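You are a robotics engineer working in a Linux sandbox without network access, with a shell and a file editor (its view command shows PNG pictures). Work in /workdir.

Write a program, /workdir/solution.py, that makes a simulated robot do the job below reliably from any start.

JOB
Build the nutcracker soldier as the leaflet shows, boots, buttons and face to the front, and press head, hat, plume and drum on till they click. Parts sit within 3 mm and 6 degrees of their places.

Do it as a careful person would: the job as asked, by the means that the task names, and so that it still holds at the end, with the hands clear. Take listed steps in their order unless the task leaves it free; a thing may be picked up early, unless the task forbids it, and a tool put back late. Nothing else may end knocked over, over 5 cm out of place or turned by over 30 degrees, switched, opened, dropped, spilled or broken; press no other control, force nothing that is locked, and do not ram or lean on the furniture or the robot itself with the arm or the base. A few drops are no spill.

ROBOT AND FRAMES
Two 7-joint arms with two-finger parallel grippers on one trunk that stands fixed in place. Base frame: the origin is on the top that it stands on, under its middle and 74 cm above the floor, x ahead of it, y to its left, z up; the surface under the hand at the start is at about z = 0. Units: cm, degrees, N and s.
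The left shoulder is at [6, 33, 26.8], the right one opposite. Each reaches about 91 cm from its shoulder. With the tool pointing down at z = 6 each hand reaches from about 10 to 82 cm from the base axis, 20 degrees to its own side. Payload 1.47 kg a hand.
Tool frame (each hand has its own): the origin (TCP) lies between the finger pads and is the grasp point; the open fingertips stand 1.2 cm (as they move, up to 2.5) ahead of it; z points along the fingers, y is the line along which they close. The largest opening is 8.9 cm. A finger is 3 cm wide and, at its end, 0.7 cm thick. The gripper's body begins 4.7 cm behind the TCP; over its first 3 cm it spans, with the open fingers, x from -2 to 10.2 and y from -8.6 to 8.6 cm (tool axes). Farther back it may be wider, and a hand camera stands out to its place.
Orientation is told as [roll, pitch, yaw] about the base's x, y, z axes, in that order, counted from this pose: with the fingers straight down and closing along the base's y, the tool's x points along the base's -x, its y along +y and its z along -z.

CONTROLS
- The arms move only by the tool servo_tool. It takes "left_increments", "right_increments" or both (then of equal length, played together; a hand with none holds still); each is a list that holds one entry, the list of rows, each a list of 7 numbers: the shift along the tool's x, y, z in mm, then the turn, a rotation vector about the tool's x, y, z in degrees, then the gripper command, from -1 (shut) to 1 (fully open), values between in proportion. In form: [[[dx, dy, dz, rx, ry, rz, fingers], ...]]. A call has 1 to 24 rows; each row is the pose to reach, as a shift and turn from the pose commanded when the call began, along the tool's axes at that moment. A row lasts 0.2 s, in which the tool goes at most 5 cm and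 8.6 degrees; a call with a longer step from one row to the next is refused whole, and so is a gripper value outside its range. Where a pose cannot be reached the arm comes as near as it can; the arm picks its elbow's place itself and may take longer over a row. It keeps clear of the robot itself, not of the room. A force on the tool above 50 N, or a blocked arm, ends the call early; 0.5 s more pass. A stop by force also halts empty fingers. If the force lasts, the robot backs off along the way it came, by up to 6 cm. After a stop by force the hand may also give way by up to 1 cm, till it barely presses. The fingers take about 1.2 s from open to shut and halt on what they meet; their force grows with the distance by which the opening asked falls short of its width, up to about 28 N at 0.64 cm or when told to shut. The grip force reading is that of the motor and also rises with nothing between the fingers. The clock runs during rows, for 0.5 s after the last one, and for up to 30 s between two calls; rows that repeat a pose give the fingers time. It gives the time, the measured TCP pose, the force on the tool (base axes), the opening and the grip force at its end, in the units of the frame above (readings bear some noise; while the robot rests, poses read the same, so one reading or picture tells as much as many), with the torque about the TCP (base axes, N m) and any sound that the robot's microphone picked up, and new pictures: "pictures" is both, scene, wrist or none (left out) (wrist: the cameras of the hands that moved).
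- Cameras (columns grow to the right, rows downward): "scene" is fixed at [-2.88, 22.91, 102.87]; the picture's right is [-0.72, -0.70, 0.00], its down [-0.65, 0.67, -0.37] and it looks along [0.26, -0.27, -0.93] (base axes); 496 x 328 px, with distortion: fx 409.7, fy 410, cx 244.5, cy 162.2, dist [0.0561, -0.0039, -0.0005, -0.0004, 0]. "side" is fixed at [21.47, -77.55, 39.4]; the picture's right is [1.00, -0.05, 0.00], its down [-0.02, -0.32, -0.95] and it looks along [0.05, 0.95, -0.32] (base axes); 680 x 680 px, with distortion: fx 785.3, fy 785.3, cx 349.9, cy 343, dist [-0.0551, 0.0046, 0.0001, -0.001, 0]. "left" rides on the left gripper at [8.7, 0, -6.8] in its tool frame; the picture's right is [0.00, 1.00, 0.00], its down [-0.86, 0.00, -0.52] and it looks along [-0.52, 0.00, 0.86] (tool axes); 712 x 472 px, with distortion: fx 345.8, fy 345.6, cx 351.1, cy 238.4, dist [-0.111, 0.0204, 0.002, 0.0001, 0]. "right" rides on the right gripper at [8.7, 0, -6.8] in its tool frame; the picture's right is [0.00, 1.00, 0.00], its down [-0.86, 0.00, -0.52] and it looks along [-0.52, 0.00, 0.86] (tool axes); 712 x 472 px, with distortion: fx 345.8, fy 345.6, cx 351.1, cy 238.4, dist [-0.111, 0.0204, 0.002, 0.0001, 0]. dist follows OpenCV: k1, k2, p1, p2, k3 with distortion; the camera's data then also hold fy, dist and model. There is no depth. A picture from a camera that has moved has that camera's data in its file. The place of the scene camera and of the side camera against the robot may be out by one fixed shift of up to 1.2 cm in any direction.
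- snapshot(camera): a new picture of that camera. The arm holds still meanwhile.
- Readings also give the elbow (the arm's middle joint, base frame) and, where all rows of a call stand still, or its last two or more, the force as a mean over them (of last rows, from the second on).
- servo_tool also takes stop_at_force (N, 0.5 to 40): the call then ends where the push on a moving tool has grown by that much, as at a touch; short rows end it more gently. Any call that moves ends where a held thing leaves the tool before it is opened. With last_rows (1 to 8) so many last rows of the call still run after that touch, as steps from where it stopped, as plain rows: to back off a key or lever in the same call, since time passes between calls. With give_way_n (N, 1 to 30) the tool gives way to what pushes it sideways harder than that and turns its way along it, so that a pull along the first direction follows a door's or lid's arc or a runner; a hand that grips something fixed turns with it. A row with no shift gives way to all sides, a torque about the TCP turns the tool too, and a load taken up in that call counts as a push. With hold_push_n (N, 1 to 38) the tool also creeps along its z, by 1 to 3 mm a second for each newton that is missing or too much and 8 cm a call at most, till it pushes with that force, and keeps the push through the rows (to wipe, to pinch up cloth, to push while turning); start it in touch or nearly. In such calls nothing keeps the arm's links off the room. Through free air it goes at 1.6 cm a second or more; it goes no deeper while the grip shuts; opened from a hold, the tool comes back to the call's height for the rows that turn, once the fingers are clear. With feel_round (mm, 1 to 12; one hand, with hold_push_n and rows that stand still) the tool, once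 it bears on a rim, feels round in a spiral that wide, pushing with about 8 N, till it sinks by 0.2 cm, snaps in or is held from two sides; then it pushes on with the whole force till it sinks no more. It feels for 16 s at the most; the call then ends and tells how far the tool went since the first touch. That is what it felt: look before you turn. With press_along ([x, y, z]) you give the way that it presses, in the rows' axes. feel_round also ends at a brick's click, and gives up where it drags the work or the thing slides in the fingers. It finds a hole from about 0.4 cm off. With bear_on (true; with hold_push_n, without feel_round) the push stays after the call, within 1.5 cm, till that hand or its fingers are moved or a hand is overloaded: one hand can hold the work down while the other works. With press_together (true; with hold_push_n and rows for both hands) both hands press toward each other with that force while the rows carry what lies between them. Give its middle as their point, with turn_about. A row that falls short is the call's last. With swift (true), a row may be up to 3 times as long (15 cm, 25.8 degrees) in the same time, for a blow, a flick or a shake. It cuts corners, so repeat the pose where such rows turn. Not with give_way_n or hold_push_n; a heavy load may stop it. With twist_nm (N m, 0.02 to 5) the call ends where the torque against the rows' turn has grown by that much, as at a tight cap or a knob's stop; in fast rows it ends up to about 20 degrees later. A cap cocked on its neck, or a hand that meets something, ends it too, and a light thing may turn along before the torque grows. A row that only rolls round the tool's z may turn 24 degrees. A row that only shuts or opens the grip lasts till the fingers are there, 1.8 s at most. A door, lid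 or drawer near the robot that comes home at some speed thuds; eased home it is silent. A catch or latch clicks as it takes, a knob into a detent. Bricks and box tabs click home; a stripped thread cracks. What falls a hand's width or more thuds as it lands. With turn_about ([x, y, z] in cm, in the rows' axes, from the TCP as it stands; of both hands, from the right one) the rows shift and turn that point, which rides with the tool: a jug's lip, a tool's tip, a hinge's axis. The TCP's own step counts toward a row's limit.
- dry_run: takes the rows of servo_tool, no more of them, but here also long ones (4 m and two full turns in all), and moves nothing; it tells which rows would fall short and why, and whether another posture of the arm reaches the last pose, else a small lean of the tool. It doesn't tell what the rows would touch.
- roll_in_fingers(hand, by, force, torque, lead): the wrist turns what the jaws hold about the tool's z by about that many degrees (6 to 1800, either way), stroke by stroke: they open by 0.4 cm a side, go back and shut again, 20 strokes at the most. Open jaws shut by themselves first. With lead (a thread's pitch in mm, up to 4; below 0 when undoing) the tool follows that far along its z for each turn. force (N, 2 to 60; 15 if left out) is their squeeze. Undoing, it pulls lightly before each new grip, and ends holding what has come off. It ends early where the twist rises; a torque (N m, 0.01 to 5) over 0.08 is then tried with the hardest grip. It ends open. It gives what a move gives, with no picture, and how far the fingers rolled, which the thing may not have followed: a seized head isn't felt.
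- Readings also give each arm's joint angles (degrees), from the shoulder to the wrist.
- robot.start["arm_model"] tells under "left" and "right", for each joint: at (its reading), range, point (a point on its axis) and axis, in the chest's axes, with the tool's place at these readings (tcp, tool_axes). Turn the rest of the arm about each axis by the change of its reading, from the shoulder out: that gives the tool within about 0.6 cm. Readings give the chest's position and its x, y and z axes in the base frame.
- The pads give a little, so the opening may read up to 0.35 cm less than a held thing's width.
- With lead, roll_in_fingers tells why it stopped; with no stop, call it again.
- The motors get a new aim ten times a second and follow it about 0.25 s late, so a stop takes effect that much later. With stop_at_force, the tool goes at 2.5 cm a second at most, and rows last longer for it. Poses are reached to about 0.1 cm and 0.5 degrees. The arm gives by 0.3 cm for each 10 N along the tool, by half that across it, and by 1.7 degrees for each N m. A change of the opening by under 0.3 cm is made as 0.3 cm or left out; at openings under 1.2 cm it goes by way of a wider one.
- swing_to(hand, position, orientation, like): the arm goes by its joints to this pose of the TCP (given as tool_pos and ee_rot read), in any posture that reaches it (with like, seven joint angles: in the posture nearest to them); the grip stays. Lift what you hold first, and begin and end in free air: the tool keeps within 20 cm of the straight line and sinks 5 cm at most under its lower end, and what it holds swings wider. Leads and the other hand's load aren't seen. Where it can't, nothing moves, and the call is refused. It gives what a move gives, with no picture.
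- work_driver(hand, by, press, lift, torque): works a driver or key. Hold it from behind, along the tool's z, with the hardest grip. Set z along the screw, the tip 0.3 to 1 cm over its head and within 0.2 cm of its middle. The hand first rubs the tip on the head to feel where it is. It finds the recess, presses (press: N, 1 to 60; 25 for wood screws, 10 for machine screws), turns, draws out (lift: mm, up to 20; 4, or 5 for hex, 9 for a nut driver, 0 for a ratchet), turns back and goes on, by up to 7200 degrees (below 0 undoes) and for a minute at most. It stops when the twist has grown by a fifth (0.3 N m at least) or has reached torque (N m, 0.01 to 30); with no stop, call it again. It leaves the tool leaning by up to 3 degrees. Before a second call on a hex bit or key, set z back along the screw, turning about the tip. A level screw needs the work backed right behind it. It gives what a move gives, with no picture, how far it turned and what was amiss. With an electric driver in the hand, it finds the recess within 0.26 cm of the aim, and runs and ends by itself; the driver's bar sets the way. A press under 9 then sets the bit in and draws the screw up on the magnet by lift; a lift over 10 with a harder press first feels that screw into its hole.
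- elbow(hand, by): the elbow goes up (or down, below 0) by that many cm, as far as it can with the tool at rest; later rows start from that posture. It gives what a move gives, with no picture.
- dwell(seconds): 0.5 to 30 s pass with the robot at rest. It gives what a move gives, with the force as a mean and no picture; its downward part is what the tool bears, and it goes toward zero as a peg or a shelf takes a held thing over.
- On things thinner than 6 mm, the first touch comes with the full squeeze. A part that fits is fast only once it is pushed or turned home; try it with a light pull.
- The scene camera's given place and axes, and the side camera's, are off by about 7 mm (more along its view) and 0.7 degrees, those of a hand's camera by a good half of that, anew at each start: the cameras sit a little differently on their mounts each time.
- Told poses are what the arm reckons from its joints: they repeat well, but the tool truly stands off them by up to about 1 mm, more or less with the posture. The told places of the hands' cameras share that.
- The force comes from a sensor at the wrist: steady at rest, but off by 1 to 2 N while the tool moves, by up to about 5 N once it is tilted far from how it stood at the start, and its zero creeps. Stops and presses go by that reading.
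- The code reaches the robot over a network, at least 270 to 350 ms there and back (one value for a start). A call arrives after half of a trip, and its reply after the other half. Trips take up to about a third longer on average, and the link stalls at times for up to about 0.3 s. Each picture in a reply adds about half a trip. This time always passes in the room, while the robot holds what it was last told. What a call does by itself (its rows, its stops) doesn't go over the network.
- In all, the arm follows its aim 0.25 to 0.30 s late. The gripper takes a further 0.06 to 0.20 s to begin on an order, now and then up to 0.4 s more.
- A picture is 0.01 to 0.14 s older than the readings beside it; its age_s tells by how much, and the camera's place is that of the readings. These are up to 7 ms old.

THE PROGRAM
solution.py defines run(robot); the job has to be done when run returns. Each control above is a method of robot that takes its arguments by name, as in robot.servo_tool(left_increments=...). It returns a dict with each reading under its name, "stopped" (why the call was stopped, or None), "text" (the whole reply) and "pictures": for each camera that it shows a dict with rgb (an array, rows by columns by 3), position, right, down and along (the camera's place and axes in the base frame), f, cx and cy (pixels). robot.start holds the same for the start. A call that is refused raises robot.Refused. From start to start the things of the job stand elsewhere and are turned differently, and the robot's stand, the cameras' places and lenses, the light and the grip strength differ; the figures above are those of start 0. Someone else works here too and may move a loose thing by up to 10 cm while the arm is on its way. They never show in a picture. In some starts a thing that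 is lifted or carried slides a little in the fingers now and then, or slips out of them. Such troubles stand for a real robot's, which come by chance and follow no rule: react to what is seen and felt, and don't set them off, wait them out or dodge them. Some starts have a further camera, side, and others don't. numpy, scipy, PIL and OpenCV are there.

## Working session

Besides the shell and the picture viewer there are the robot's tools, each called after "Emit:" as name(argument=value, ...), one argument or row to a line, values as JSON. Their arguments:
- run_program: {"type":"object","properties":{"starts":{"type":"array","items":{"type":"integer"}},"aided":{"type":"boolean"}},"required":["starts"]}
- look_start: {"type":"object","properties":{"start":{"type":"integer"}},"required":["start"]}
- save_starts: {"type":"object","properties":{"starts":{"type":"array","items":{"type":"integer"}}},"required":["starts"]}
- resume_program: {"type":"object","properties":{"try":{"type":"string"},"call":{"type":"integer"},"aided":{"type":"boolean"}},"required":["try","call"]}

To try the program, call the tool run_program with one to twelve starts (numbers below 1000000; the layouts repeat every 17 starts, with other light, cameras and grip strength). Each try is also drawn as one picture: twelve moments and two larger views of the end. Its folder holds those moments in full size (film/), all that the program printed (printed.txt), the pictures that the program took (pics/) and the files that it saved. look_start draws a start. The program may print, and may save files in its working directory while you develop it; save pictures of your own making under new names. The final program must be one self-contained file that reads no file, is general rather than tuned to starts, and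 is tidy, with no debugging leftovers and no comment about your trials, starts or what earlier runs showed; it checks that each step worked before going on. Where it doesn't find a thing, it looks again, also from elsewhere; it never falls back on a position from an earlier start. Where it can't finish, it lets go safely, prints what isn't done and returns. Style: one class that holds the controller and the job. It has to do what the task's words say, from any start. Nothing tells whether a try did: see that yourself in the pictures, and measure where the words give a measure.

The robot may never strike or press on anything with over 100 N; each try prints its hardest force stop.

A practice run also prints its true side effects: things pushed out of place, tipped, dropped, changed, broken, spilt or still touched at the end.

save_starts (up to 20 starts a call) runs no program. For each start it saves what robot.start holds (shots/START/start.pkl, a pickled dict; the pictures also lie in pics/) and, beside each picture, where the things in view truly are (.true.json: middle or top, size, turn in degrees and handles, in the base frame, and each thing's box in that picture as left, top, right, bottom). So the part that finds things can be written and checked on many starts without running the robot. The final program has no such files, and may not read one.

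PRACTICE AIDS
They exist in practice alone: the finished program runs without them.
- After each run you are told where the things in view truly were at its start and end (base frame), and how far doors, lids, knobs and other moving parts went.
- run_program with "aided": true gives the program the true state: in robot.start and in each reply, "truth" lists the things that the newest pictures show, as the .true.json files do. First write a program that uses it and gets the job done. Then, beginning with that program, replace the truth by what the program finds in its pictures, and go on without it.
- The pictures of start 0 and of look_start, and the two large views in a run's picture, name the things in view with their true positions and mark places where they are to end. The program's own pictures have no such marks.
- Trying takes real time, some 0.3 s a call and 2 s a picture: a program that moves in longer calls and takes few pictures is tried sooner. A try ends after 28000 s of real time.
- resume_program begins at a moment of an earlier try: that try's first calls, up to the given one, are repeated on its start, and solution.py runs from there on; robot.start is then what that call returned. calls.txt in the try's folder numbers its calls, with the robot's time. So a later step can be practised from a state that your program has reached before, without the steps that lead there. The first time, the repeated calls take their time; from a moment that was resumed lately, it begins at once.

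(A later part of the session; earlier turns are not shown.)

```bash
cd /workdir/dev && cat p2_motion.py
```

```text
    # ------------------------------------------------------------------ arm kinematics

    def read_arm(self, hand):
        """The arm's joints and a cover of balls for its links, from the told model."""
        start = self.robot.start
        model = start["arm_model"][hand]
        chest = frame(*start["chest axes"], start["chest position"])
        point = transform(chest, model["point"])
        axis = unit(np.array(model["axis"]) @ chest[:3, :3].T)
        tool = chest @ frame(*model["tool_axes"], model["tcp"])
        tool[:3, :3] = Rotation.from_matrix(tool[:3, :3]).as_matrix()
        forearm = unit(axis[4] * np.sign(axis[4] @ (point[4] - point[3])))
        aside = axis * np.sign(axis[0, 2])
        cover = [(0, point[1] + out * aside[1], 5.4) for out in (0.0, 4.5, 9.2)]
        cover += [(1, point[1] + share * (point[2] - point[1]) + out * aside[1], 5.4) for share, out in
                  ((0.2, 9.2), (0.38, 6.5), (0.45, 0.0), (0.65, 0.0), (0.85, 0.0))]
        cover += [(2, point[3] + out * aside[3], 5.4) for out in (0.0, -4.5, -8.8)]
        cover += [(3, point[4] - back * forearm + out * aside[3], 5.0) for back, out in
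                  ((30, -8.0), (26, -3.0), (21, 0.0), (16, 0.0))]
        cover += [(4, point[4] - back * forearm + out * aside[5], radius) for back, out, radius in
                  ((11, -2.5, 4.6), (7, -6.5, 4.0), (0, -6.5, 4.6), (0, -2.0, 4.6), (0, 2.0, 4.6))]
        cover += [(5, point[6] - back * tool[:3, 2], 4.5) for back in (5.5, 10.0)]
        link, centre, radius = map(np.array, zip(*cover))
        skew = np.cross(axis[:, None], -np.eye(3))
        return Record(at=np.array(model["at"]), limits=np.array(model["range"]).T, point=point,
                      axis=axis, skew=skew, tool=tool, link=link, centre=centre, radius=radius)

    def links(self, hand, joints):
        """How each link has moved (n, 7, 4, 4) from the told model, for postures (n, 7)."""
        arm = self.arms[hand]
        angle = np.radians(joints - arm.at)[..., None, None]
        spin = np.eye(3) + np.sin(angle) * arm.skew + (1 - np.cos(angle)) * (arm.skew @ arm.skew)
        moved = np.zeros(joints.shape + (4, 4))
        moved[..., :3, :3] = spin
        moved[..., :3, 3] = arm.point - (spin @ arm.point[..., None])[..., 0]
        moved[..., 3, 3] = 1
        for k in range(1, 7):
            moved[:, k] = moved[:, k - 1] @ moved[:, k]
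        return moved

    def arm_balls(self, hand, joints):
        arm = self.arms[hand]
        moved = self.links(hand, joints)[:, arm.link]
        return (moved[..., :3, :3] @ arm.centre[..., None])[..., 0] + moved[..., :3, 3]

    def solve_arm(self, hand, goals, joints, rounds):
        """Least joint motion from these postures to the goals; gives postures and misses."""
        arm = self.arms[hand]
        for _ in range(rounds):
            moved = self.links(hand, joints)
            tool = moved[:, 6] @ arm.tool
            axis = (moved[..., :3, :3] @ arm.axis[..., None])[..., 0]
            point = (moved[..., :3, :3] @ arm.point[..., None])[..., 0] + moved[..., :3, 3]
            rates = np.concatenate([np.cross(axis, tool[:, None, :3, 3] - point), 20 * axis], -1)
            spin = 0.5 * np.cross(tool[:, :3, :3], goals[:, :3, :3], axis=1).sum(-1)
            miss = np.concatenate([goals[:, :3, 3] - tool[:, :3, 3], 20 * spin], -1)
            gram = np.swapaxes(rates, 1, 2) @ rates + 0.5 * np.eye(6)
            step = np.degrees(rates @ np.linalg.solve(gram, miss[..., None]))[..., 0]
            joints = joints + step / np.maximum(np.abs(step).max(1, keepdims=True) / 30, 1)
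        flipped = np.einsum("nij,nij->n", tool[:, :3, :3], goals[:, :3, :3]) < 2
        return joints, np.linalg.norm(miss, axis=1) + 10 * flipped

    def postures(self, hand, goals):
        """Several postures for each goal (n, k, 7), with the elbow swung to either side."""
        arm = self.arms[hand]
        swings = np.array([0.0, -30.0, 30.0, -60.0, 60.0])
        goals = np.repeat(goals, len(swings), 0)
        wrist = goals[:, :3, 3] - 20 * goals[:, :3, 2] - arm.point[0]
        sense = np.sign(arm.axis[0, 2])
        swing = np.tile(swings, len(goals) // len(swings))
        joints = np.tile([0.0, -10.0, 0.0, 110.0, 0.0, 80.0, 0.0], (len(goals), 1))
        joints[:, 0] = sense * np.degrees(np.arctan2(wrist[:, 1], wrist[:, 0])) + swing
        joints[:, 2] = -0.6 * swing
        left_over = inverse(self.links(hand, joints)[:, 6] @ arm.tool) @ goals
        roll = np.arctan2(left_over[:, 1, 0] - left_over[:, 0, 1], left_over[:, 0, 0] + left_over[:, 1, 1])
        joints[:, 6] = np.degrees(roll) * np.sign(arm.axis[6] @ arm.tool[:3, 2])
        joints, _ = self.solve_arm(hand, goals, joints, 14)
        return wrap(joints).reshape(-1, len(swings), 7)

    # ------------------------------------------------------------------------ planning

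    def obstacles(self, skip=()):
        solids = []
        for thing in self.things.values():
            if thing.pose is not None and not thing.hand and thing.name not in skip:
                solids += placed(thing.shape.bounds, thing.pose)
        return solids

    def robot_balls(self, hand):
        """Balls (n, 4) that cover this arm as it stands, with its hand and load."""
        arm, load = self.arms[hand], self.load(hand)
        balls = hand_balls(self.opening(hand))
        if load:
            balls = np.vstack([balls, self.load_balls(load, load.grip)])
        return np.vstack([
            np.column_stack([self.arm_balls(hand, self.joints(hand)[None])[0], arm.radius]),
            np.column_stack([transform(self.tool(hand), balls[:, :3]), balls[:, 3]])])

    def parked_balls(self, hand):
        return np.column_stack([self.arm_balls(hand, PARKED[None])[0], self.arms[hand].radius])

    @staticmethod
    def load_balls(thing, grip):
        balls = thing.shape.balls
        return np.column_stack([transform(grip, balls[:, :3]), balls[:, 3]])

    def room(self, tools, balls, skip=(), avoid=None, enough=1.0):
        """Least room round balls (n, 4) that ride on each of the tool poses (..., 4, 4)."""
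        obstacles, horizon = self.obstacles(skip), balls[:, 3].max() + enough

        def measure(some):
            points = transform(some, balls[:, :3])
            room = np.minimum(distance_to(obstacles, points, horizon), points[..., 2])
            room = np.minimum(room, distance_to(STAND, points, horizon + 0.6) - 0.6)
            if avoid is not None:
                room = np.minimum(room, self.room_beside(points, avoid) - 1.0)
            return (room - balls[:, 3]).min(-1)

        return in_chunks(measure, tools.reshape(-1, 4, 4), 500).reshape(tools.shape[:-2])

    @staticmethod
    def room_beside(points, balls):
        flat = points.reshape(-1, 3)
        outside = np.maximum(flat.min(0, initial=1e9) - balls[:, :3], balls[:, :3] - flat.max(0, initial=-1e9))
        balls = balls[outside.max(1) < balls[:, 3] + 10]
        room = in_chunks(lambda some: (cdist(some, balls[:, :3]) - balls[:, 3]).min(1, initial=10.0), flat, 5000)
        return room.reshape(points.shape[:-1])

    def strain(self, hand, joints, tools, avoid):
        """A cost for each posture (n, 7), infinite where it is out of range or collides."""
        arm = self.arms[hand]
        slack = np.minimum(joints - arm.limits[0], arm.limits[1] - joints).min(1)
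        centres = self.arm_balls(hand, joints)
        outer, radius = centres[:, arm.link > 1], arm.radius[arm.link > 1]
        room = np.minimum(distance_to(self.obstacles() + STAND, outer), outer[..., 2])
        room = np.minimum(room, self.room_beside(outer, avoid))
        room = (room - radius).min(1) - ARM_MARGIN
        ends = transform(tools, [(0, 0, 0), (0, 0, -9), (9.5, 0, -8), (0, 0, -17), (0, 0, -25)])
        folded = np.linalg.norm(ends[:, :, None] - centres[:, None, arm.link < 2], axis=-1)
        room = np.minimum(room, (folded - [[9], [12], [9.5], [11], [11]]).min((1, 2)))
        cost = (np.maximum(20 - slack, 0) / 10 + np.maximum(3 - room, 0) / 3
                + (joints[:, 2] / 70) ** 2 + (joints[:, 4] / 110) ** 2
                + np.maximum(50 - joints[:, 3], 0) / 15)
        return np.where((slack > 3) & (room > 0), cost, np.inf)

    def follow(self, hand, paths, joints, avoid):
        """Follows dense paths (n, k, 4, 4) from postures (n, 7); gives costs and end postures."""
        cost, joints = np.zeros(len(paths)), joints.copy()
        for k in range(paths.shape[1]):
            alive = np.flatnonzero(np.isfinite(cost))
            if not len(alive):
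                break
            reached, miss = self.solve_arm(hand, paths[alive, k], joints[alive], 3)
            smooth = (miss < 0.3) & (np.abs(reached - joints[alive]).max(1) < 35)
            here = np.where(smooth, self.strain(hand, reached, paths[alive, k], avoid), np.inf)
            cost[alive] = np.maximum(cost[alive], here)
            joints[alive] = reached
        return cost, joints

    def overhead(self, tools, balls, inward):
        """Poses at travelling height from which the tool poses (n, 4, 4) are come down to."""
        lowest = (transform(tools, balls[:, :3])[..., 2] - balls[:, 3]).min(-1)
        rise = np.maximum(TRAVEL_FLOOR - lowest, 0)
        above = tools.copy()
        above[:, 2, 3] += rise
        toward = np.array([30.0, 0.0]) - tools[:, :2, 3]
        above[:, :2, 3] += unit(toward) * np.minimum(
            inward * rise, np.linalg.norm(toward, axis=1))[:, None]
        return above

    def assess(self, hand, paths, balls, avoid):
        """For working paths (n, k, 4, 4): the cost, the pose to swing to and its posture."""
        count = len(paths)
        cost, entry, posture = np.full(count, np.inf), paths[:, 0].copy(), np.zeros((count, 7))
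        seeds = self.postures(hand, paths[:, -1])
        owner = np.repeat(np.arange(count), seeds.shape[1])
        backward = densify(paths[:, ::-1], 4.0, 12.0)[owner]
        inner, joints = self.follow(hand, backward, seeds.reshape(-1, 7), avoid)
        for inward in (0.0, 0.6):
            open_ = np.flatnonzero(np.isfinite(inner) & ~np.isfinite(cost[owner]))
            if not len(open_):
                break
            above = self.overhead(paths[:, 0], balls, inward)
            climb = densify(np.stack([paths[:, 0], above], 1), 3.0, 12.0)
            clear = np.zeros(count, bool)
            wanted = np.unique(owner[open_])
            clear[wanted] = self.room(climb[wanted], balls, avoid=avoid).min(1) > 0.3
            open_ = open_[clear[owner[open_]]]
            outer, high = self.follow(hand, climb[owner[open_]], joints[open_], avoid)
            for k, total, found in zip(owner[open_], np.maximum(inner[open_], outer), high):
                if total < cost[k]:
                    cost[k], entry[k], posture[k] = total, above[k], found
        return cost, entry, posture

    # -------------------------------------------------------------------------- moving

    def tool(self, hand):
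        pose = shift(*self.state[hand + "_tool_pos"])
        pose[:3, :3] = Rotation.from_euler("xyz", self.state[hand + "_ee_rot"], degrees=True).as_matrix()
        return pose @ TOOL_DOWN

    def joints(self, hand):
        return np.array(self.state[hand + "_joint angles"], float)

    def opening(self, hand):
        return float(self.state[hand + "_opening"])

    def force(self, hand):
        return np.array(self.state[hand + "_wrist_force"], float)

    def load(self, hand):
        return next((thing for thing in self.things.values() if thing.hand == hand), None)

    def call(self, control, **arguments):
        """Runs a control, and keeps track of clicks and of what the hands hold."""
        reply = getattr(self.robot, control)(**arguments)
        if "left_tool_pos" in reply:
            self.state = reply
        self.snaps += any(sound in str(reply.get("heard")) for sound in ("snap", "click"))
        for thing in self.things.values():
            if thing.hand:
                self.shift_stack(thing, self.tool(thing.hand) @ thing.grip)
                if self.opening(thing.hand) < max(0.4 * thing.shape.width, thing.shape.width - 0.8):
                    self.note('DROPPED', thing.name)
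                    thing.hand, thing.seat, thing.lost = None, None, True
                    thing.pose = shift(*thing.pose[:2, 3])
        return reply

    def servo(self, hand, poses, **options):
        """Runs rows through these poses, and keeps track of the pose that is commanded.

        The arm lands a little beside its aim each time, so the aim is known better than one
        reading tells it.
        """
        steps, before = inverse(self.aim[hand]) @ poses, self.force(hand)
        fingers = np.full((len(steps), 1), np.clip(2 * self.asked[hand] / FULL_OPENING - 1, -1, 1))
        rows = np.hstack([10 * steps[:, :3, 3], rotation_vector(steps), fingers]).tolist()
        reply = self.call("servo_tool", **{hand + "_increments": [rows + rows[-1:]]}, **options)
        miss = untwist(inverse(poses[-1]) @ self.tool(hand))
        pushing = max(np.linalg.norm(before), np.linalg.norm(self.force(hand))) > 4
        if reply["stopped"] or np.linalg.norm(miss * [1, 1, 1, 0.2, 0.2, 0.2]) > (1.6 if pushing else 0.35):
            self.aim[hand], self.landings[hand] = self.tool(hand), 1
        elif pushing:
            self.aim[hand] = poses[-1]
        else:
            self.landings[hand] += 1
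            self.aim[hand] = poses[-1] @ twist(miss / min(self.landings[hand], 8))
        return reply

    def move(self, hand, waypoints, pace=4.4, pictures="none", **options):
        """Moves the tool in straight lines through the waypoints, 'pace' cm a row; tells if it got through."""
        poses = densify([self.aim[hand], *waypoints], pace, min(7.0, 4 * pace + 1))[1:]
        while len(poses):
            count = min(len(poses), 23, 1 + np.argmax(np.append(gap(poses[0], poses)[1], 180) > 150))
            now, poses = poses[:count], poses[count:]
            reply = self.servo(hand, now, pictures="none" if len(poses) else pictures, **options)
            if reply["stopped"] or (len(poses) and not self.arrived(hand, now[-1])):
                return False
        return True

    def set_fingers(self, hand, opening):
        self.asked[hand] = opening
        self.servo(hand, self.aim[hand][None], pictures="none")

    def tools_at(self, hand, joints):
        return self.links(hand, joints)[:, 6] @ self.arms[hand].tool

    def swing(self, hand, posture):
        """Goes to a posture by the joints. Where that is refused, rows take the tool part of the way."""
        pose = self.tools_at(hand, posture[None])[0]
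        angles = Rotation.from_matrix((pose @ TOOL_DOWN)[:3, :3]).as_euler("xyz", degrees=True)
        for share in (0.35, 0.5, 1.0):
            try:
                self.call("swing_to", hand=hand, position=pose[:3, 3].tolist(),
                          orientation=angles.tolist(), like=posture.tolist())
                break
            except self.robot.Refused:
                steps = np.outer(np.linspace(0, share, 9)[1:], posture - self.joints(hand))
                self.move(hand, self.tools_at(hand, self.joints(hand) + steps))
        there = self.arrived(hand, pose)
        self.aim[hand], self.landings[hand] = (pose, 5) if there else (self.tool(hand), 1)
        return there

    def arrived(self, hand, pose):
        distance, angle = gap(self.tool(hand), pose)
        return distance < 0.3 and angle < 1.5

    def carried_balls(self, hand):
        balls, load = hand_balls(self.opening(hand)), self.load(hand)
        return np.vstack([balls, self.load_balls(load, load.grip)]) if load else balls

    def straight_route(self, hand, path, entry, avoid):
        """Waypoints to the path's start that need no change of posture, if there are any."""
        here, balls = self.tool(hand), self.carried_balls(hand)
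        routes = [[path[0]]]
        for lift in (6.0, 14.0):
            height = max(here[2, 3], path[0][2, 3]) + lift
            routes.append([shift(z=height - here[2, 3]) @ here,
                           shift(z=height - path[0][2, 3]) @ path[0], path[0]])
        routes.append([self.overhead(here[None], balls, 0.0)[0], entry, path[0]])
        for route in routes:
            poses = densify([here, *route], 1.5, 6.0)
            room = self.room(poses, balls, avoid=avoid, enough=2.5)
            from_ends = np.minimum(*(np.linalg.norm(poses[:, :3, 3] - end[:3, 3], axis=1)
                                     + 0.15 * gap(end, poses)[1] for end in (here, path[0])))
            if (room < np.minimum(min(room[0], room[-1], 0.6) - 0.15 + 0.2 * from_ends, 2.0)).any():
                continue
            dense = densify([here, *route, *path[1:]], 4.0, 12.0)[1:]
            cost = self.follow(hand, dense[None], self.joints(hand)[None], avoid)[0][0]
            if cost < 2.6:
                return route
        return None

    def climb(self, hand, avoid):
        """Takes the hand up to travelling height."""
        here, balls = self.tool(hand), self.carried_balls(hand)
        routes = [[self.overhead(here[None], balls, inward)[0]] for inward in (0.0, 0.6)]
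        if gap(here, routes[0][0])[0] < 1.0:
            return
        back = here @ shift(z=-6.0)
        routes += [[back, self.overhead(back[None], balls, inward)[0]] for inward in (0.0, 0.6)]

        def fault(route):
            poses = densify([here, *route], 2.0, 12.0)[1:]
            cost = self.follow(hand, poses[None], self.joints(hand)[None], avoid)[0][0]
            return 10 * max(-self.room(poses, balls, avoid=avoid).min(), 0) + np.isinf(cost)

        self.move(hand, min(routes, key=fault))

    def swing_room(self, hand, postures, avoid):
        """The least room round the hand and the arm on a swing through these postures."""
        joints = np.vstack([np.linspace(first, last, 3 + int(np.abs(last - first).max() / 6))
                            for first, last in zip(postures, postures[1:])])[1:-1]
        arm, tools = self.arms[hand], self.tools_at(hand, joints)
        centres = self.arm_balls(hand, joints)[:, arm.link > 1]
        room = np.minimum(self.room_beside(centres, avoid), distance_to(self.obstacles() + STAND, centres))
        return min(self.room(tools, self.carried_balls(hand), avoid=avoid, enough=3.0).min(),
                   (room - arm.radius[arm.link > 1]).min(), tools[:, 2, 3].min() - 20)

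    def swing_over(self, hand, posture, avoid):
        """Changes posture at travelling height, in a higher or wider arc if need be."""
        here = self.joints(hand)
        detours = [[]] + [[(here + posture) / 2 - [out, back, 0, up, 0, 0, 0]]
                          for out, back, up in ((0, 0, 20), (0, 15, 20), (25, 0, 25), (35, 15, 35), (0, 20, 50))]
        rooms = []
        for detour in detours:
            rooms.append(self.swing_room(hand, [here, *detour, posture], avoid))
            if rooms[-1] > 2:
                break
        return max(rooms) > 0 and all(self.swing(hand, each) for each in [*detours[np.argmax(rooms)], posture])

    def parked(self, hand):
        return np.abs(self.joints(hand) - PARKED)[:6].max() < 20

    def park(self, hand):
        if not self.parked(hand):
            avoid = self.robot_balls(OTHER[hand])
            self.climb(hand, avoid)
            self.swing_over(hand, np.append(PARKED[:6], self.joints(hand)[6].clip(-160, 160)), avoid)

    def travel(self, hand, plan, pictures="none"):
        """Brings the hand to the start of a planned path."""
        avoid = self.robot_balls(OTHER[hand])
        route = self.straight_route(hand, plan.path, plan.entry, avoid)
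        if route is None:
            self.climb(hand, avoid)
            if not self.swing_over(hand, plan.posture, avoid):
                return False
            route = [plan.path[0]]
        self.move(hand, route, pictures=pictures)
        return self.arrived(hand, plan.path[0])

    def cheapest(self, hand, paths, costs, balls, avoid, batch=24):
        """The best of these paths (n, k, 4, 4) that the arm can follow, or None."""
        best = None
        order = np.argsort(costs)
        order = order[np.isfinite(costs[order])]
        for first in range(0, min(len(order), 12 * batch), batch):
            some = order[first:first + batch]
            if best and costs[some[0]] + 0.5 > best.cost:
                break
            strain, entry, posture = self.assess(hand, paths[some], balls, avoid)
            k = np.argmin(strain + costs[some])
            if strain[k] + costs[some[k]] < (best.cost if best else np.inf):
                best = Record(hand=hand, index=some[k], path=paths[some[k]], entry=entry[k],
                              posture=posture[k], cost=strain[k] + costs[some[k]])
        return best

    def viewpoints(self, hand, target, headings, slopes, distances, raised=8.0):
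        """Tool poses from which the camera sees the target, a little above the fingers."""
        grid = np.stack(np.meshgrid(headings, slopes, distances, indexing="ij"), -1).reshape(-1, 3)
        poses = []
        for heading, slope, distance in grid:
            level = turn(Z, heading) @ frame(Y, Z, X, np.zeros(3))
            poses.append(shift(*target) @ level @ turn(X, slope) @ shift(z=-distance)
                         @ turn(X, -raised) @ inverse(self.mount[hand]))
        return np.array(poses), grid
```

```bash
cd /workdir/dev && sed -n 55,190p p0b_shapes.py
```

```text
    return Record(grain=grain, points=surface[:, :3], normals=surface[:, 3:6], paints=surface[:, 6].astype(int),
                  exposed=exposed(whole, surface[:, :3] + 0.08 * surface[:, 3:6]))


def shape(body, bounds, key, balls=(), marks=(), grain=0.45, **traits):
    """A kind of thing.

    body: how it looks. marks: what on the body shows which way it is turned. bounds: the room it
    takes. key: a paint and the height on its axis where that paint stands out. balls: (x, y, z,
    radius) that cover it while it is carried.
    """
    solids = [*body, *marks]
    corners = np.vstack([one.points for one in solids])
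    traits = {"turns_freely": False, "tilts": None, "width": 0.0, "front": (Z, 180), "joint": 1.0,
              "play": (0.04, 0.04, 0.3, 1.0, 1.0, 10.0), **traits}
    return Record(solids=solids, body=body, marks=marks and sampled(marks, solids, 0.12), bounds=bounds, key=key,
                  balls=np.array(balls), corners=corners[ConvexHull(corners).vertices], height=corners[:, 2].max(),
                  **vars(sampled(solids, solids, grain)), **traits)


def column(z0, z1, radius):
    count = 1 + int(np.ceil((z1 - z0) / radius))
    return [(0, 0, z, 1.1 * radius) for z in np.linspace(z0, z1, count)]


def drum_balls(z0, z1, radius):
    return [((radius - 0.7) * np.cos(angle), (radius - 0.7) * np.sin(angle), z, 0.85)
            for angle in np.arange(12) * np.pi / 6 for z in np.linspace(z0 + 0.7, z1 - 0.7, 3)]


PLINTH_TOP, RACK_TOP = 1.8, 2.4
ARM_PEG = shift(z=6.0) @ turn(Y, -90)
BOARD = shift(0, -9.65, 0) @ turn(X, -30)

# tilts: the range in which a thing may lie. width and shaft: the diameter and the stretch of
# the axis where it can be gripped. holds: the heights at which the pads are tried. front: where
# the marks face that show its turn, and up to what angle from there they are easily seen. joint
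# and play: the height of its joint, and how far it can be off there along and about its axes.
SHAPES = {
    "leaflet": shape(
        [block((-21, 21), (0, 0.3), (0.3, 30.5), ANY, BOARD)] + [
            block(across, (-0.02, 0.1), up, paint, BOARD) for across, up, paint in (
                ((12.5, 19.7), (4.1, 9.5), GREEN), ((5, 11), (2.2, 3.6), GREEN), ((-19, -13), (18.6, 20.4), GREEN),
                ((6.5, 9.7), (6.6, 9.1), RED), ((-0.8, 1.2), (21.4, 23.6), RED), ((7.2, 9), (10.7, 12.3), BLACK),
                ((-17.4, -15.1), (6.2, 8.4), BLACK), ((-14.7, -12.6), (11.8, 14), BLACK))],
        [block((-21.5, 21.5), (-0.3, 3), (0, 31), at=BOARD), block((-21, 21), (0, 12), (0, 16)),
         block((-90, 90), (12, 30), (0, 120))], ([GREEN], 0.0), grain=0.7),
    "tin": shape([rod(0, 11.8, 5.4, BUSY)], [bound(0, 12.3, 6.0)], ([BUSY], 10.0), grain=1.3, turns_freely=True),
    "glass": shape([rod(2, 17, 0.9, BRUSHES), rod(17, 23, 0.9, BUSY)], [bound(0, 25, 7.0)], ([BRUSHES], 10.0),
                   grain=0.6, turns_freely=True),
    "rack": shape(
        [block((-6, 6), (-10, 10), (0, RACK_TOP), WOOD)]
        + [bore(x, y, RACK_TOP, radius) for x in (-3, 3) for y, radius in ((-7, 0.43), (0, 0.9))],
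        [block((-6, 6), (-10, 10), (0, RACK_TOP))], ([WOOD], RACK_TOP), grain=0.9),
    "plinth": shape(
        [block((-7, 7), (-5.2, 5.2), (0, PLINTH_TOP), GREEN)],
        [block((-7, 7), (-5.2, 5.2), (0, PLINTH_TOP)), bound(PLINTH_TOP, 3.1, 0.4, shift(4.3, -2.8))],
        ([GREEN], PLINTH_TOP), grain=0.5,
        marks=[block((-6.6, 6.6), (-5.22, -5.1), (0.65, 1.1), GOLD), peg(PLINTH_TOP, 3.1, at=shift(4.3, -2.8)),
               bore(1.25, 0.8, PLINTH_TOP, 0.43), bore(-1.25, 0.8, PLINTH_TOP, 0.43),
               bore(-5.6, -1.2, PLINTH_TOP, 0.33)]),
    "leg": shape(
        [peg(1.3, 0), peg(8.3, 9.6), rod(1.3, 1.4, 1.05, WHITE), rod(1.31, 4.5, 1.06, BLACK),
         rod(4.5, 4.8, 1.08, GOLD), rod(4.8, 8.3, 1.05, WHITE)],
        [bound(0, 9.6, 0.4), bound(1.3, 8.3, 1.05), block((-0.9, 0.9), (-2.1, 0), (1.3, 2.4))],
        ([BLACK], 3.0), column(2.2, 7.4, 1.05) + column(0.45, 1.2, 0.4) + column(8.4, 9.15, 0.4)
        + [(x, -1.5, 1.9, 0.6) for x in (-0.4, 0.4)],
        marks=[block((-0.9, 0.9), (-2.05, -0.2), (1.35, 2.33), BLACK, rounding=0.38)],
        grain=0.3, tilts=(50, 130), width=2.1, shaft=(1.4, 8.3), holds=(7.0, 6.1, 5.2, 4.0, 2.8), front=(-Y, 100)),
    "coat": shape(
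        [lathe([(2.6, 0)] + rounded(2.6, 6.4, 0.3), RED), rod(0.01, 0.33, 2.63, GOLD), rod(1.2, 2.1, 2.62, BLACK),
         peg(6.4, 7.7)],
        [bound(0, 6.4, 2.6), bound(6.4, 7.7, 0.4)], ([RED], 4.0), drum_balls(0, 6.4, 2.6) + column(6.6, 7.3, 0.4),
        marks=[block((-0.57, 0.57), (-2.67, -2.3), (1.1, 2.2), GOLD)]
        + [dot(2.63, side * angle, z, size, paint) for side in (-1, 1) for angle, z, size, paint in
           ((90, 5.1, 0.43, HOLE), (31.5, 5.15, 0.25, GOLD), (27.2, 4.07, 0.25, GOLD), (22.7, 3.0, 0.25, GOLD))]
        + [rod(z - 0.08, z + 0.08, 2.625, GOLD, arc=(-22, 22)) for z in (3.0, 4.07, 5.15)],
        grain=0.3, tilts=(88, 92), width=5.2, shaft=(2.3, 6.1), holds=(4.6, 3.8), front=(-Y, 55),
        play=(0.1, 0.1, 0.3, 0.7, 0.7, 4.0)),
    "arm": shape(
        [lathe(rounded(0.76, 0, -0.43) + [(0.76, 1.4)], WHITE), rod(1.4, 2.1, 0.85, GOLD), rod(2.1, 6.88, 0.82, RED),
         lathe([(0.84, 6.88)] + rounded(0.84, 7.4, 0.22), GOLD)],
        [bound(0, 7.4, 0.83), bound(0, 2.46, 0.4, ARM_PEG)], ([RED], 4.5),
        column(0.8, 6.6, 0.82) + [(x, 0, 6, 0.45) for x in (-1.3, -2.05)],
        marks=[peg(0.6, 2.46, chamfer=0.17, at=ARM_PEG)],
        grain=0.25, tilts=(85, 105), width=1.65, shaft=(0.5, 7.2), holds=(5.9, 5.0, 4.1, 3.4, 2.2), front=(-X, 100),
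        joint=6.0, play=(0.3, 0.03, 0.04, 5.0, 1.0, 0.5)),
    "head": shape(
        [rod(0, 3.8, 2.1, SKIN), peg(3.8, 5.1)],
        [bound(0, 3.8, 2.15), bound(3.8, 5.1, 0.4), block((-0.3, 0.3), (-2.66, -1.7), (1.7, 2.8)),
         block((-0.85, 0.85), (-2.44, -1.5), (0, 0.8))], ([SKIN, WHITE], 2.0),
        drum_balls(0, 3.8, 2.2) + column(4.0, 4.7, 0.4) + [(0, -2.2, 2.25, 0.6)],
        marks=[rod(0.32, 3.7, 2.19, WHITE, arc=(70, 290)),
               block((-0.3, 0.3), (-2.64, -1.7), (1.7, 2.8), SKIN, rounding=0.2),
               block((-0.85, 0.85), (-2.44, -1.5), (0, 0.8), WHITE, rounding=0.18),
               rod(0.86, 1.28, 2.12, WHITE, arc=(-19, 19)), rod(1.35, 1.65, 2.12, BLACK, arc=(-22, 22))]
        + [dot(2.12, side * 23.3, 2.72, 0.23, BLUE) for side in (-1, 1)],
        grain=0.28, tilts=(86, 94), width=4.3, shaft=(0.3, 3.7), holds=(1.8, 2.3, 2.8), front=(-Y, 70)),
    "hat": shape(
        [lathe([(2.29, 0)] + rounded(2.28, 3.8, 0.18), BLACK), rod(0.01, 0.73, 2.31, GOLD),
         rod(3.1, 3.45, 2.31, GOLD), bore(0, 0, 3.8, 0.38)],
        [bound(0, 3.8, 2.3)], ([BLACK], 2.0), drum_balls(0, 3.8, 2.3),
        tilts=(88, 92), turns_freely=True, width=4.6, shaft=(0.2, 3.6), holds=(1.9, 2.4, 2.9)),
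    "drum": shape(
        [rod(0, 2.4, 1.8, BLUE), rod(0.01, 0.35, 1.84, GOLD), rod(2.4, 2.75, 1.84, GOLD),
         rod(2.4, 2.77, 1.77, WHITE)],
        [bound(0, 2.8, 1.82)], ([BLUE, WHITE], 2.2), drum_balls(0, 2.8, 1.82),
        grain=0.4, tilts=(88, 92), turns_freely=True, width=3.65, shaft=(0.1, 2.7), holds=(1.7, 2.1, 2.5)),
    "plume": shape(
        [peg(1.2, 0, 0.3, 0.08), rod(1.2, 1.46, 0.7, GOLD, sides=16),
         lathe([(0.69, 1.46), (0.71, 2.45), (0.56, 3.2), (0.08, 3.86)], WHITE, sides=16)],
        [bound(0, 1.2, 0.3), bound(1.2, 3.86, 0.7)], ([WHITE], 2.5), column(0.35, 1.0, 0.3) + column(1.9, 3.1, 0.7),
        grain=0.2, tilts=(70, 110), turns_freely=True, width=1.4, shaft=(1.2, 2.9), holds=(2.3, 2.7, 3.1)),
    "staff": shape(
        [rod(0, 13.4, 0.3, GOLD, sides=16), lathe([(0.68, 13.4), (0.7, 14.8), (0.18, 15.6)], GOLD, sides=16)],
        [bound(0, 13.4, 0.3), bound(13.4, 15.6, 0.7)], ([GOLD], 9.0), column(0.35, 13.0, 0.32) + column(14, 14.9, 0.7),
        grain=0.3, tilts=(86, 90), turns_freely=True, width=0.6, shaft=(3.0, 13.0), holds=(6.0, 8.0, 10.0)),
}

# In the order in which they are looked for, with the regions of those that are only in the way.
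THINGS = ("plinth", "rack", "leaflet", "tin", "staff", "plume", "coat", "hat", "drum", "head",
          "one leg", "other leg", "one arm", "other arm", "glass")
REGIONS = {"leaflet": ((42, 74), (-14, 26)), "tin": ((18, 54), (-54, -26)), "glass": ((18, 56), (42, 74))}
RACK_HOLES = {"leg": (-7, RACK_TOP - 1.3), "arm": (0, 0.5), "staff": (7, 0.5), "plume": (7, RACK_TOP - 1.2)}
# Where fingertips press on a part that clicks: the height on it and their opening.
PRESS_AT = {"head": (3.8, 1.4), "hat": (3.8, 0.0), "plume": (3.6, 0.5), "drum": (2.77, 0.0)}
PARTS_REGION = ((-6, 62), (-42, 58))


def seat_on(base, offset, depth, way=Z, clicks=False, any_spin=False):
    """Where a part goes: its pose on a base, how deep its joint is and the way out of it."""
    return Record(base=base, offset=offset, depth=depth, way=way, clicks=clicks, any_spin=any_spin)


# The steps of the leaflet.
STEPS = {
```

```bash
cd /workdir/dev && cat p3_vision.py
```

```text
    # -------------------------------------------------------------------------- seeing

    def view_from(self, hand, picture):
        """A picture of this hand's camera, with what of the robot is in its way."""
        robot = STAND + [one for each in HANDS for one in placed(hand_solids(self.opening(each)), self.tool(each))]
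        for each in HANDS:
            for centre in self.arm_balls(each, self.joints(each)[None])[0]:
                robot += placed([LINK], shift(*centre))
        return Record(hand=hand, tool=self.tool(hand), rgb=picture["rgb"], robot=robot, off=np.eye(4),
                      focal=np.array([picture["f"], picture.get("fy", picture["f"])]),
                      middle=np.array([picture["cx"], picture["cy"]]),
                      distortion=picture.get("dist", [0.0] * 5), costs=None)

    def camera(self, view):
        return view.tool @ self.mount[view.hand] @ view.off

    def opaque(self, skip=()):
        return [thing for thing in self.things.values()
                if thing.pose is not None and thing.name not in skip and thing.name != "glass"]

    def backdrop(self, views, skip=()):
        """Works out what each view would show without the skipped things."""
        for view in views:
            if view.costs is None:
                depth, paint, _ = cast(view.robot, self.camera(view), GRID.reshape(-1, 2))
                view.bare = (np.float32(depth.reshape(GRID.shape[:2]) * in_picture(view, GRID, 1)),
                             np.uint8(paint.reshape(GRID.shape[:2])))
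            view.depth, view.behind = view.bare[0].copy(), view.bare[1].copy()
            view.depth[0, 0], view.owner = 0, np.full(GRID.shape[:2], -1, np.int8)
            for thing in self.opaque(skip):
                self.cover(view, thing)
            if view.costs is None:
                rate_colours(view)

    def cover(self, view, thing, solids=None):
        """Adds a thing, or some of its solids, to what the view is known to show."""
        corners = transform(inverse(self.camera(view)) @ thing.pose, thing.shape.corners)
        cells = (corners[:, :2] / np.maximum(corners[:, 2:], 0.1) - GRID[0, 0]) / GRID_STEP
        (left, top), (right, bottom) = np.maximum([cells.min(0), cells.max(0) + 2], 0).astype(int)
        box = np.s_[top:bottom, left:right]
        if GRID[box].size:
            solids = placed(solids or thing.shape.solids, thing.pose)
            depth, paint, _ = cast(solids, self.camera(view), GRID[box].reshape(-1, 2))
            nearer = (depth < view.depth[box].ravel() - 0.01).reshape(view.depth[box].shape)
            view.depth[box][nearer], view.owner[box][nearer] = depth[nearer.ravel()], THINGS.index(thing.name)
            view.behind[box][nearer] = np.minimum(paint, ANY)[nearer.ravel()]

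    def likeness(self, shape_, poses, views, thinning=1):
        """For each pose, how well the shape explains the views, and how much of it they show."""
        points = transform(poses, shape_.points[::thinning]).astype(np.float32)
        total, shown = np.zeros((2, len(poses)))
        for view in views:
            camera = self.camera(view)
            cells, depth = grid_cells(camera, points)
            gain, free = gain_at(view, shape_.paints[::thinning], cells, depth)
            eyes = transform(inverse(poses), camera[:3, 3])
            facing = np.sum(shape_.normals[::thinning] * (eyes[:, None] - shape_.points[::thinning]), -1)
            facing *= shape_.exposed[((eyes - shape_.points.mean(0)) @ DIRECTIONS.T).argmax(1), ::thinning]
            area = np.maximum(facing, 0) / depth ** 3 * (thinning * (shape_.grain / GRID_STEP) ** 2)
            total += (gain * area).sum(1)
            shown += (free * area).sum(1)
        return total, shown

    def key_spots(self, paints, height, views, region, size=0.0):
        """The places of a region ((x0, x1), (y0, y1)) where paints stand out most at this height."""
        places = np.stack(np.meshgrid(*(np.arange(*span, 0.5) for span in region), [height]), -1)[:, :, 0]
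        total = np.zeros(places.shape[:2])
        for view in views:
            cells = grid_cells(self.camera(view), places)
            total += np.max([gain_at(view, paint, *cells)[0] for paint in paints], axis=0).clip(-0.7)
        total = ndimage.gaussian_filter(total, max(1.5, 0.4 * size))
        peaks = (total == ndimage.maximum_filter(total, 5)) & (total >= min(0.2 * total.max(), total.max()))
        return places[peaks][np.argsort(-total[peaks])[:8], :2]

    def refine_rests(self, shape_, rests, spread, views):
        """Improves rests by random search; gives the poses of the best few that differ."""
        tilts = shape_.tilts if spread[3] else (0, 0)
        rests = np.tile(rests, (1 + 600 // len(rests), 1)).astype(float)
        rests[:, :2] += spread[:2] * self.random.normal(size=(len(rests), 2))
        merit = self.likeness(shape_, resting(shape_, rests), views, 6)[0]
        for keep, scale, thinning in ((14, 1, 6), (10, 0.7, 4), (6, 0.4, 2), (6, 0.3, 2), (4, 0.12, 1)):
            rests = rests[distinct(shape_, resting(shape_, rests), merit, keep)]
            noise = np.insert(self.random.normal(size=(len(rests), 24, 5)), 0, 0, axis=1)
            rests = rests[:, None] + scale * noise * spread
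            rests[..., 3] = rests[..., 3].clip(*tilts)
            merit = self.likeness(shape_, resting(shape_, rests.reshape(-1, 5)), views, thinning)[0]
            merit = merit.reshape(len(rests), -1)
            rests, merit = rests[np.arange(len(rests)), merit.argmax(1)], merit.max(1)
            if scale == 0.4 and shape_.tilts and not shape_.turns_freely:
                rests = np.array([(*rest[:3], np.clip(rest[3] + lean, *tilts), spin)
                                  for rest in rests[np.argsort(-merit)[:2]]
                                  for lean in ((0, -10, 10) if spread[3] else (0,)) for spin in range(0, 360, 10)])
                merit = self.likeness(shape_, resting(shape_, rests), views, thinning)[0]
        return resting(shape_, rests)

    def guesses(self, thing, views, region):
        """Likely poses of a thing in a region, standing, lying or in the rack, the best first."""
        shape_, poses = thing.shape, []
        paints, height = shape_.key
        turns, swivel = ([0], 0) if shape_.turns_freely else (np.arange(0, 360, 20), 15)
        stands = [pose for stand in self.rack_stands(thing) for pose in stand @ spins(Z, turns)]
        if stands and thing.name in ("staff", "plume"):
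            merit, shown = self.likeness(shape_, np.array(stands), views)
            if (merit / (shown + 1)).max() > 0.3:
                return stands[merit.argmax()][None]
        if thing.name == "leaflet":
            rests = product(*(np.arange(*span, 1.5) for span in region), range(-105, -70, 6), [0], [0])
            poses += list(self.refine_rests(shape_, np.array(list(rests)), (0.7, 0.7, 3, 0, 0), views))
        elif thing.name not in ("staff", "plume"):
            size = np.ptp(shape_.corners[:, 0])
            spots = self.key_spots(paints, height, views, region, size)
            rests = np.array([(*spot, heading, 0, 0) for spot in spots for heading in turns])
            wide = max(0.5, size / 7)
            poses += list(self.refine_rests(shape_, rests, (wide, wide, swivel, 0, 0), views))
        if shape_.tilts:
            spots = self.key_spots(paints, max(shape_.width / 2, 1.0), views, region)
            tilts = (65, 90, 110) if np.ptp(shape_.tilts) > 50 else (90,)
            rests = np.array([(*spot, heading, tilt, spin) for spot in spots for heading in range(0, 360, 20)
                              for tilt in tilts for spin in (0, 90, 180, 270)[:len(turns)]])
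            poses += list(self.refine_rests(shape_, rests, (0.6, 0.6, 10, 6, 2 * swivel), views))
        poses = np.array(poses + stands + [pose for seat in self.free_seats(thing)
                                           for pose in self.goal(seat) @ spins(Z, turns)])
        merit = self.likeness(shape_, poses, views)[0]
        best = distinct(shape_, poses, merit, 4)
        return poses[best[merit[best] >= min(0.6 * merit.max(), merit.max())]]

    def choose(self, thing, poses, views):
        """Gives the thing that pose which, once fitted, agrees best in colours and edges.

        Tells whether that agreement is good enough to trust.
        """
        results = []
        for pose in poses:
            self.shift_stack(thing, pose)
            share = self.fit([self.at_rest(thing)], views, (4, 2))[0]
            merit, shown = self.likeness(thing.shape, thing.pose[None], views)
            results.append((merit[0] * share, thing.pose, share > 0.5 and merit[0] > 0.3 * shown[0] + 30))
        _, pose, trusted = max(results, key=lambda result: result[0])
        self.shift_stack(thing, pose)
        return trusted

    def find_spin(self, thing, views, grouping):
        """Fits a part as it is, and turned about its axis to where the colours of its marks show.

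        Shadows can look like marks, so the edges decide. Gives the share of them that is found.
        """
        poses = [thing.pose]
        if thing.shape.marks:
            self.backdrop(views, skip=[thing.name])
            for view in views:
                self.cover(view, thing, thing.shape.body)
            turned = thing.pose @ spins(Z, np.arange(0, 360, 3))
            merit = ndimage.gaussian_filter1d(self.likeness(thing.shape.marks, turned, views)[0], 0.7, mode="wrap")
            least = 0.35 * merit.max()
            while len(poses) < 13 and merit.max() > least:
                poses.append(turned[merit.argmax()])
                merit[(merit.argmax() + np.arange(-4, 5)) % len(merit)] = -np.inf
        results = []
        for pose in poses:
            self.shift_stack(thing, pose)
            group = grouping(thing)
            share = self.fit([group], views, (5, 3, 2))[0]
            results.append((group.score - 4 * bool(results), share, thing.pose))
        _, share, pose = max(results, key=lambda result: result[0])
        self.shift_stack(thing, pose)
        return share

    def rack_stands(self, thing):
        """The poses in which the rack's holes hold this thing."""
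        rack = self.things["rack"].pose
        if rack is None or thing.kind not in RACK_HOLES:
            return []
        return [rack @ shift(x, *RACK_HOLES[thing.kind]) for x in (-3, 3)]

    def free_seats(self, thing):
        """The seats for this kind of part that are empty and whose base is in place."""
        return [seat for seat in STEPS.get(thing.kind, [])
                if (seat.base == "plinth" or self.things[seat.base].seat)
                and all(other.seat is not seat for other in self.things.values())]

    def stack(self, thing):
        """A thing and all that is seated on it, each base before what it bears."""
        return [thing] + [rider for other in self.things.values() if other.seat and other.seat.base == thing.name
                          for rider in self.stack(other)]

    def shift_stack(self, thing, pose):
        step = pose @ inverse(thing.pose)
        for rider in self.stack(thing):
            rider.pose = step @ rider.pose

    def at_rest(self, thing):
        """A thing that rests, and how far it may be off: seated, standing, set in a hole or lying."""
        middle, axis = transform(thing.pose, (0, 0, thing.shape.height / 2)), thing.pose[:3, 2]
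        if thing.seat:
            pivot, slack = thing.pose @ shift(z=thing.shape.joint), thing.shape.play
        elif abs(axis[2]) > 0.999 and (not thing.shape.tilts or transform(thing.pose, thing.shape.corners)[:, 2].min() < 0.1):
            pivot, slack = shift(*middle), (1, 1, 0.004, 0.03, 0.03, 15)
        elif abs(axis[2]) > 0.97:
            pivot, slack = thing.pose @ shift(z=1.2), (0.2, 0.2, 0.06, 1.5, 1.5, 15)
        else:
            level = unit(np.cross(Z, axis))
            pivot, slack = frame(level, np.cross(axis, level), axis, middle), (0.5, 0.12, 0.5, 2.5, 5, 15)
        return Record(things=self.stack(thing), frame=pivot, slack=slack)

    def fit(self, groups, views, reaches, calibrate=False):
        """Fits groups of things to the edges in the views; gives each one's share of edges found.

        The things of a group move as one, with a slack along and about the axes of its frame,
        and the group is given a score, which counts the edges found against those missed.
        With calibrate, each picture and each camera's mount may be slightly off as well.
        """
        count = len(groups)
        frames = ([group.frame for group in groups] + [view.off for view in views]
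                  + [self.mount[hand] for hand in HANDS])
        priors = frames[:count] + [np.eye(4) if calibrate else view.off for view in views] + frames[-2:]
        members = [(g, thing, inverse(group.frame) @ thing.pose)
                   for g, group in enumerate(groups) for thing in group.things]
        for reach in reaches:
            give = 1.0 if calibrate else 1e-3
            stiffness = np.concatenate([*(group.slack for group in groups),
                                        *[give * ARM_SLACK * (0.4 if reach > 4 else 1)] * len(views),
                                        *[give * MOUNT_SLACK] * 2]) ** -2.0
            scene = [one for thing in self.opaque() for one in placed(thing.shape.solids, thing.pose)]
            matches = []
            for (v, view), (g, thing, _) in product(enumerate(views), members):
                edges = model_edges(placed(thing.shape.solids, thing.pose), scene + view.robot, view, self.camera(view))
                if len(edges.spots) >= 8:
                    match_edges(view, edges, reach)
                    edges.points = transform(inverse(frames[g]), edges.points)
                    matches.append((view, edges, (g, count + v, count + len(views) + HANDS.index(view.hand))))
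            for width in np.maximum(reach / np.array([2.5, 4.0, 6.0]), 0.6):
                normal = np.diag(stiffness)
                pull = -stiffness * np.concatenate([untwist(inverse(a) @ b) for a, b in zip(priors, frames)])
                for view, edges, (g, v, m) in matches:
                    rates = edge_rates(view, edges, inverse(view.tool @ frames[m] @ frames[v]) @ frames[g])
                    slots = np.add.outer(6 * np.array([g, v, m]), np.arange(6)).ravel()
                    weight = EDGE_WEIGHT * edges.weight / (1 + (edges.miss / width) ** 2) ** 1.5
                    normal[np.ix_(slots, slots)] += rates.T @ (weight[:, None] * rates)
                    pull[slots] += rates.T @ (weight * edges.miss)
                steps = np.linalg.solve(normal, pull).reshape(-1, 6)
                frames = [pose @ twist(step) for pose, step in zip(frames, steps)]
            for g, thing, offset in members:
                thing.pose = frames[g] @ offset
            if calibrate:
                self.mount.update(zip(HANDS, frames[-2:]))
                for view, pose in zip(views, frames[count:]):
                    view.off = pose
        hits = [[] for _ in groups]
        for _, edges, (g, _, _) in matches:
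            hits[g].extend((np.abs(edges.miss) < 1.2) & (edges.weight > 0.2))
        for group, each in zip(groups, hits):
            group.score = 1.5 * sum(each) - 0.5 * len(each)
        return [np.mean(each) if len(each) > 12 else 0.0 for each in hits]

    def find_all(self, views):
        """Finds every thing in the survey views, and with that the true mounts of the cameras."""
        self.backdrop(views)
        for thing in self.things.values():
            poses = self.guesses(thing, views, REGIONS.get(thing.name, PARTS_REGION))
            thing.pose, thing.views = poses[0], list(views)
            if thing.name == "leaflet":
                slabs = [self.things["rack"], self.things["plinth"]]
                self.fit([self.at_rest(slab) for slab in slabs], views, (10, 7, 5, 3), calibrate=True)
                self.fit([self.at_rest(thing)], views, (8, 5, 3))
                self.backdrop(views, skip=("rack", "plinth"))
                for slab in slabs:
                    self.face_right_way(slab, views)
                self.backdrop(views)
            elif thing.name != "glass":
                thing.lost = bool(thing.shape.tilts) and not self.choose(thing, poses, views)
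                for view in views:
                    self.cover(view, thing)
        for thing in self.things.values():
            if thing.kind in STEPS:
                self.find_spin(thing, views, self.at_rest)
        self.calibrate(views, (3, 2))

    def calibrate(self, views, reaches):
        """Fits the mounts of the cameras together with the places of the things."""
        known = [thing for thing in self.things.values() if thing.name not in REGIONS and not thing.lost]
        self.fit([self.at_rest(thing) for thing in known], views, reaches, calibrate=True)

    def face_right_way(self, thing, views):
        """Tells a slab from the same turned by half a turn, by its holes and what stands in them."""
        poses = thing.pose @ spins(Z, [0, 180])
        if thing.name == "rack":
            merit = [self.likeness(SHAPES["staff"], pose @ [shift(x, 7, 0.5) for x in (-3, 3)], views)[0].max()
                     for pose in poses]
        else:
            merit = self.likeness(thing.shape.marks, poses, views)[0]
        thing.pose = poses[np.argmax(merit)]
```

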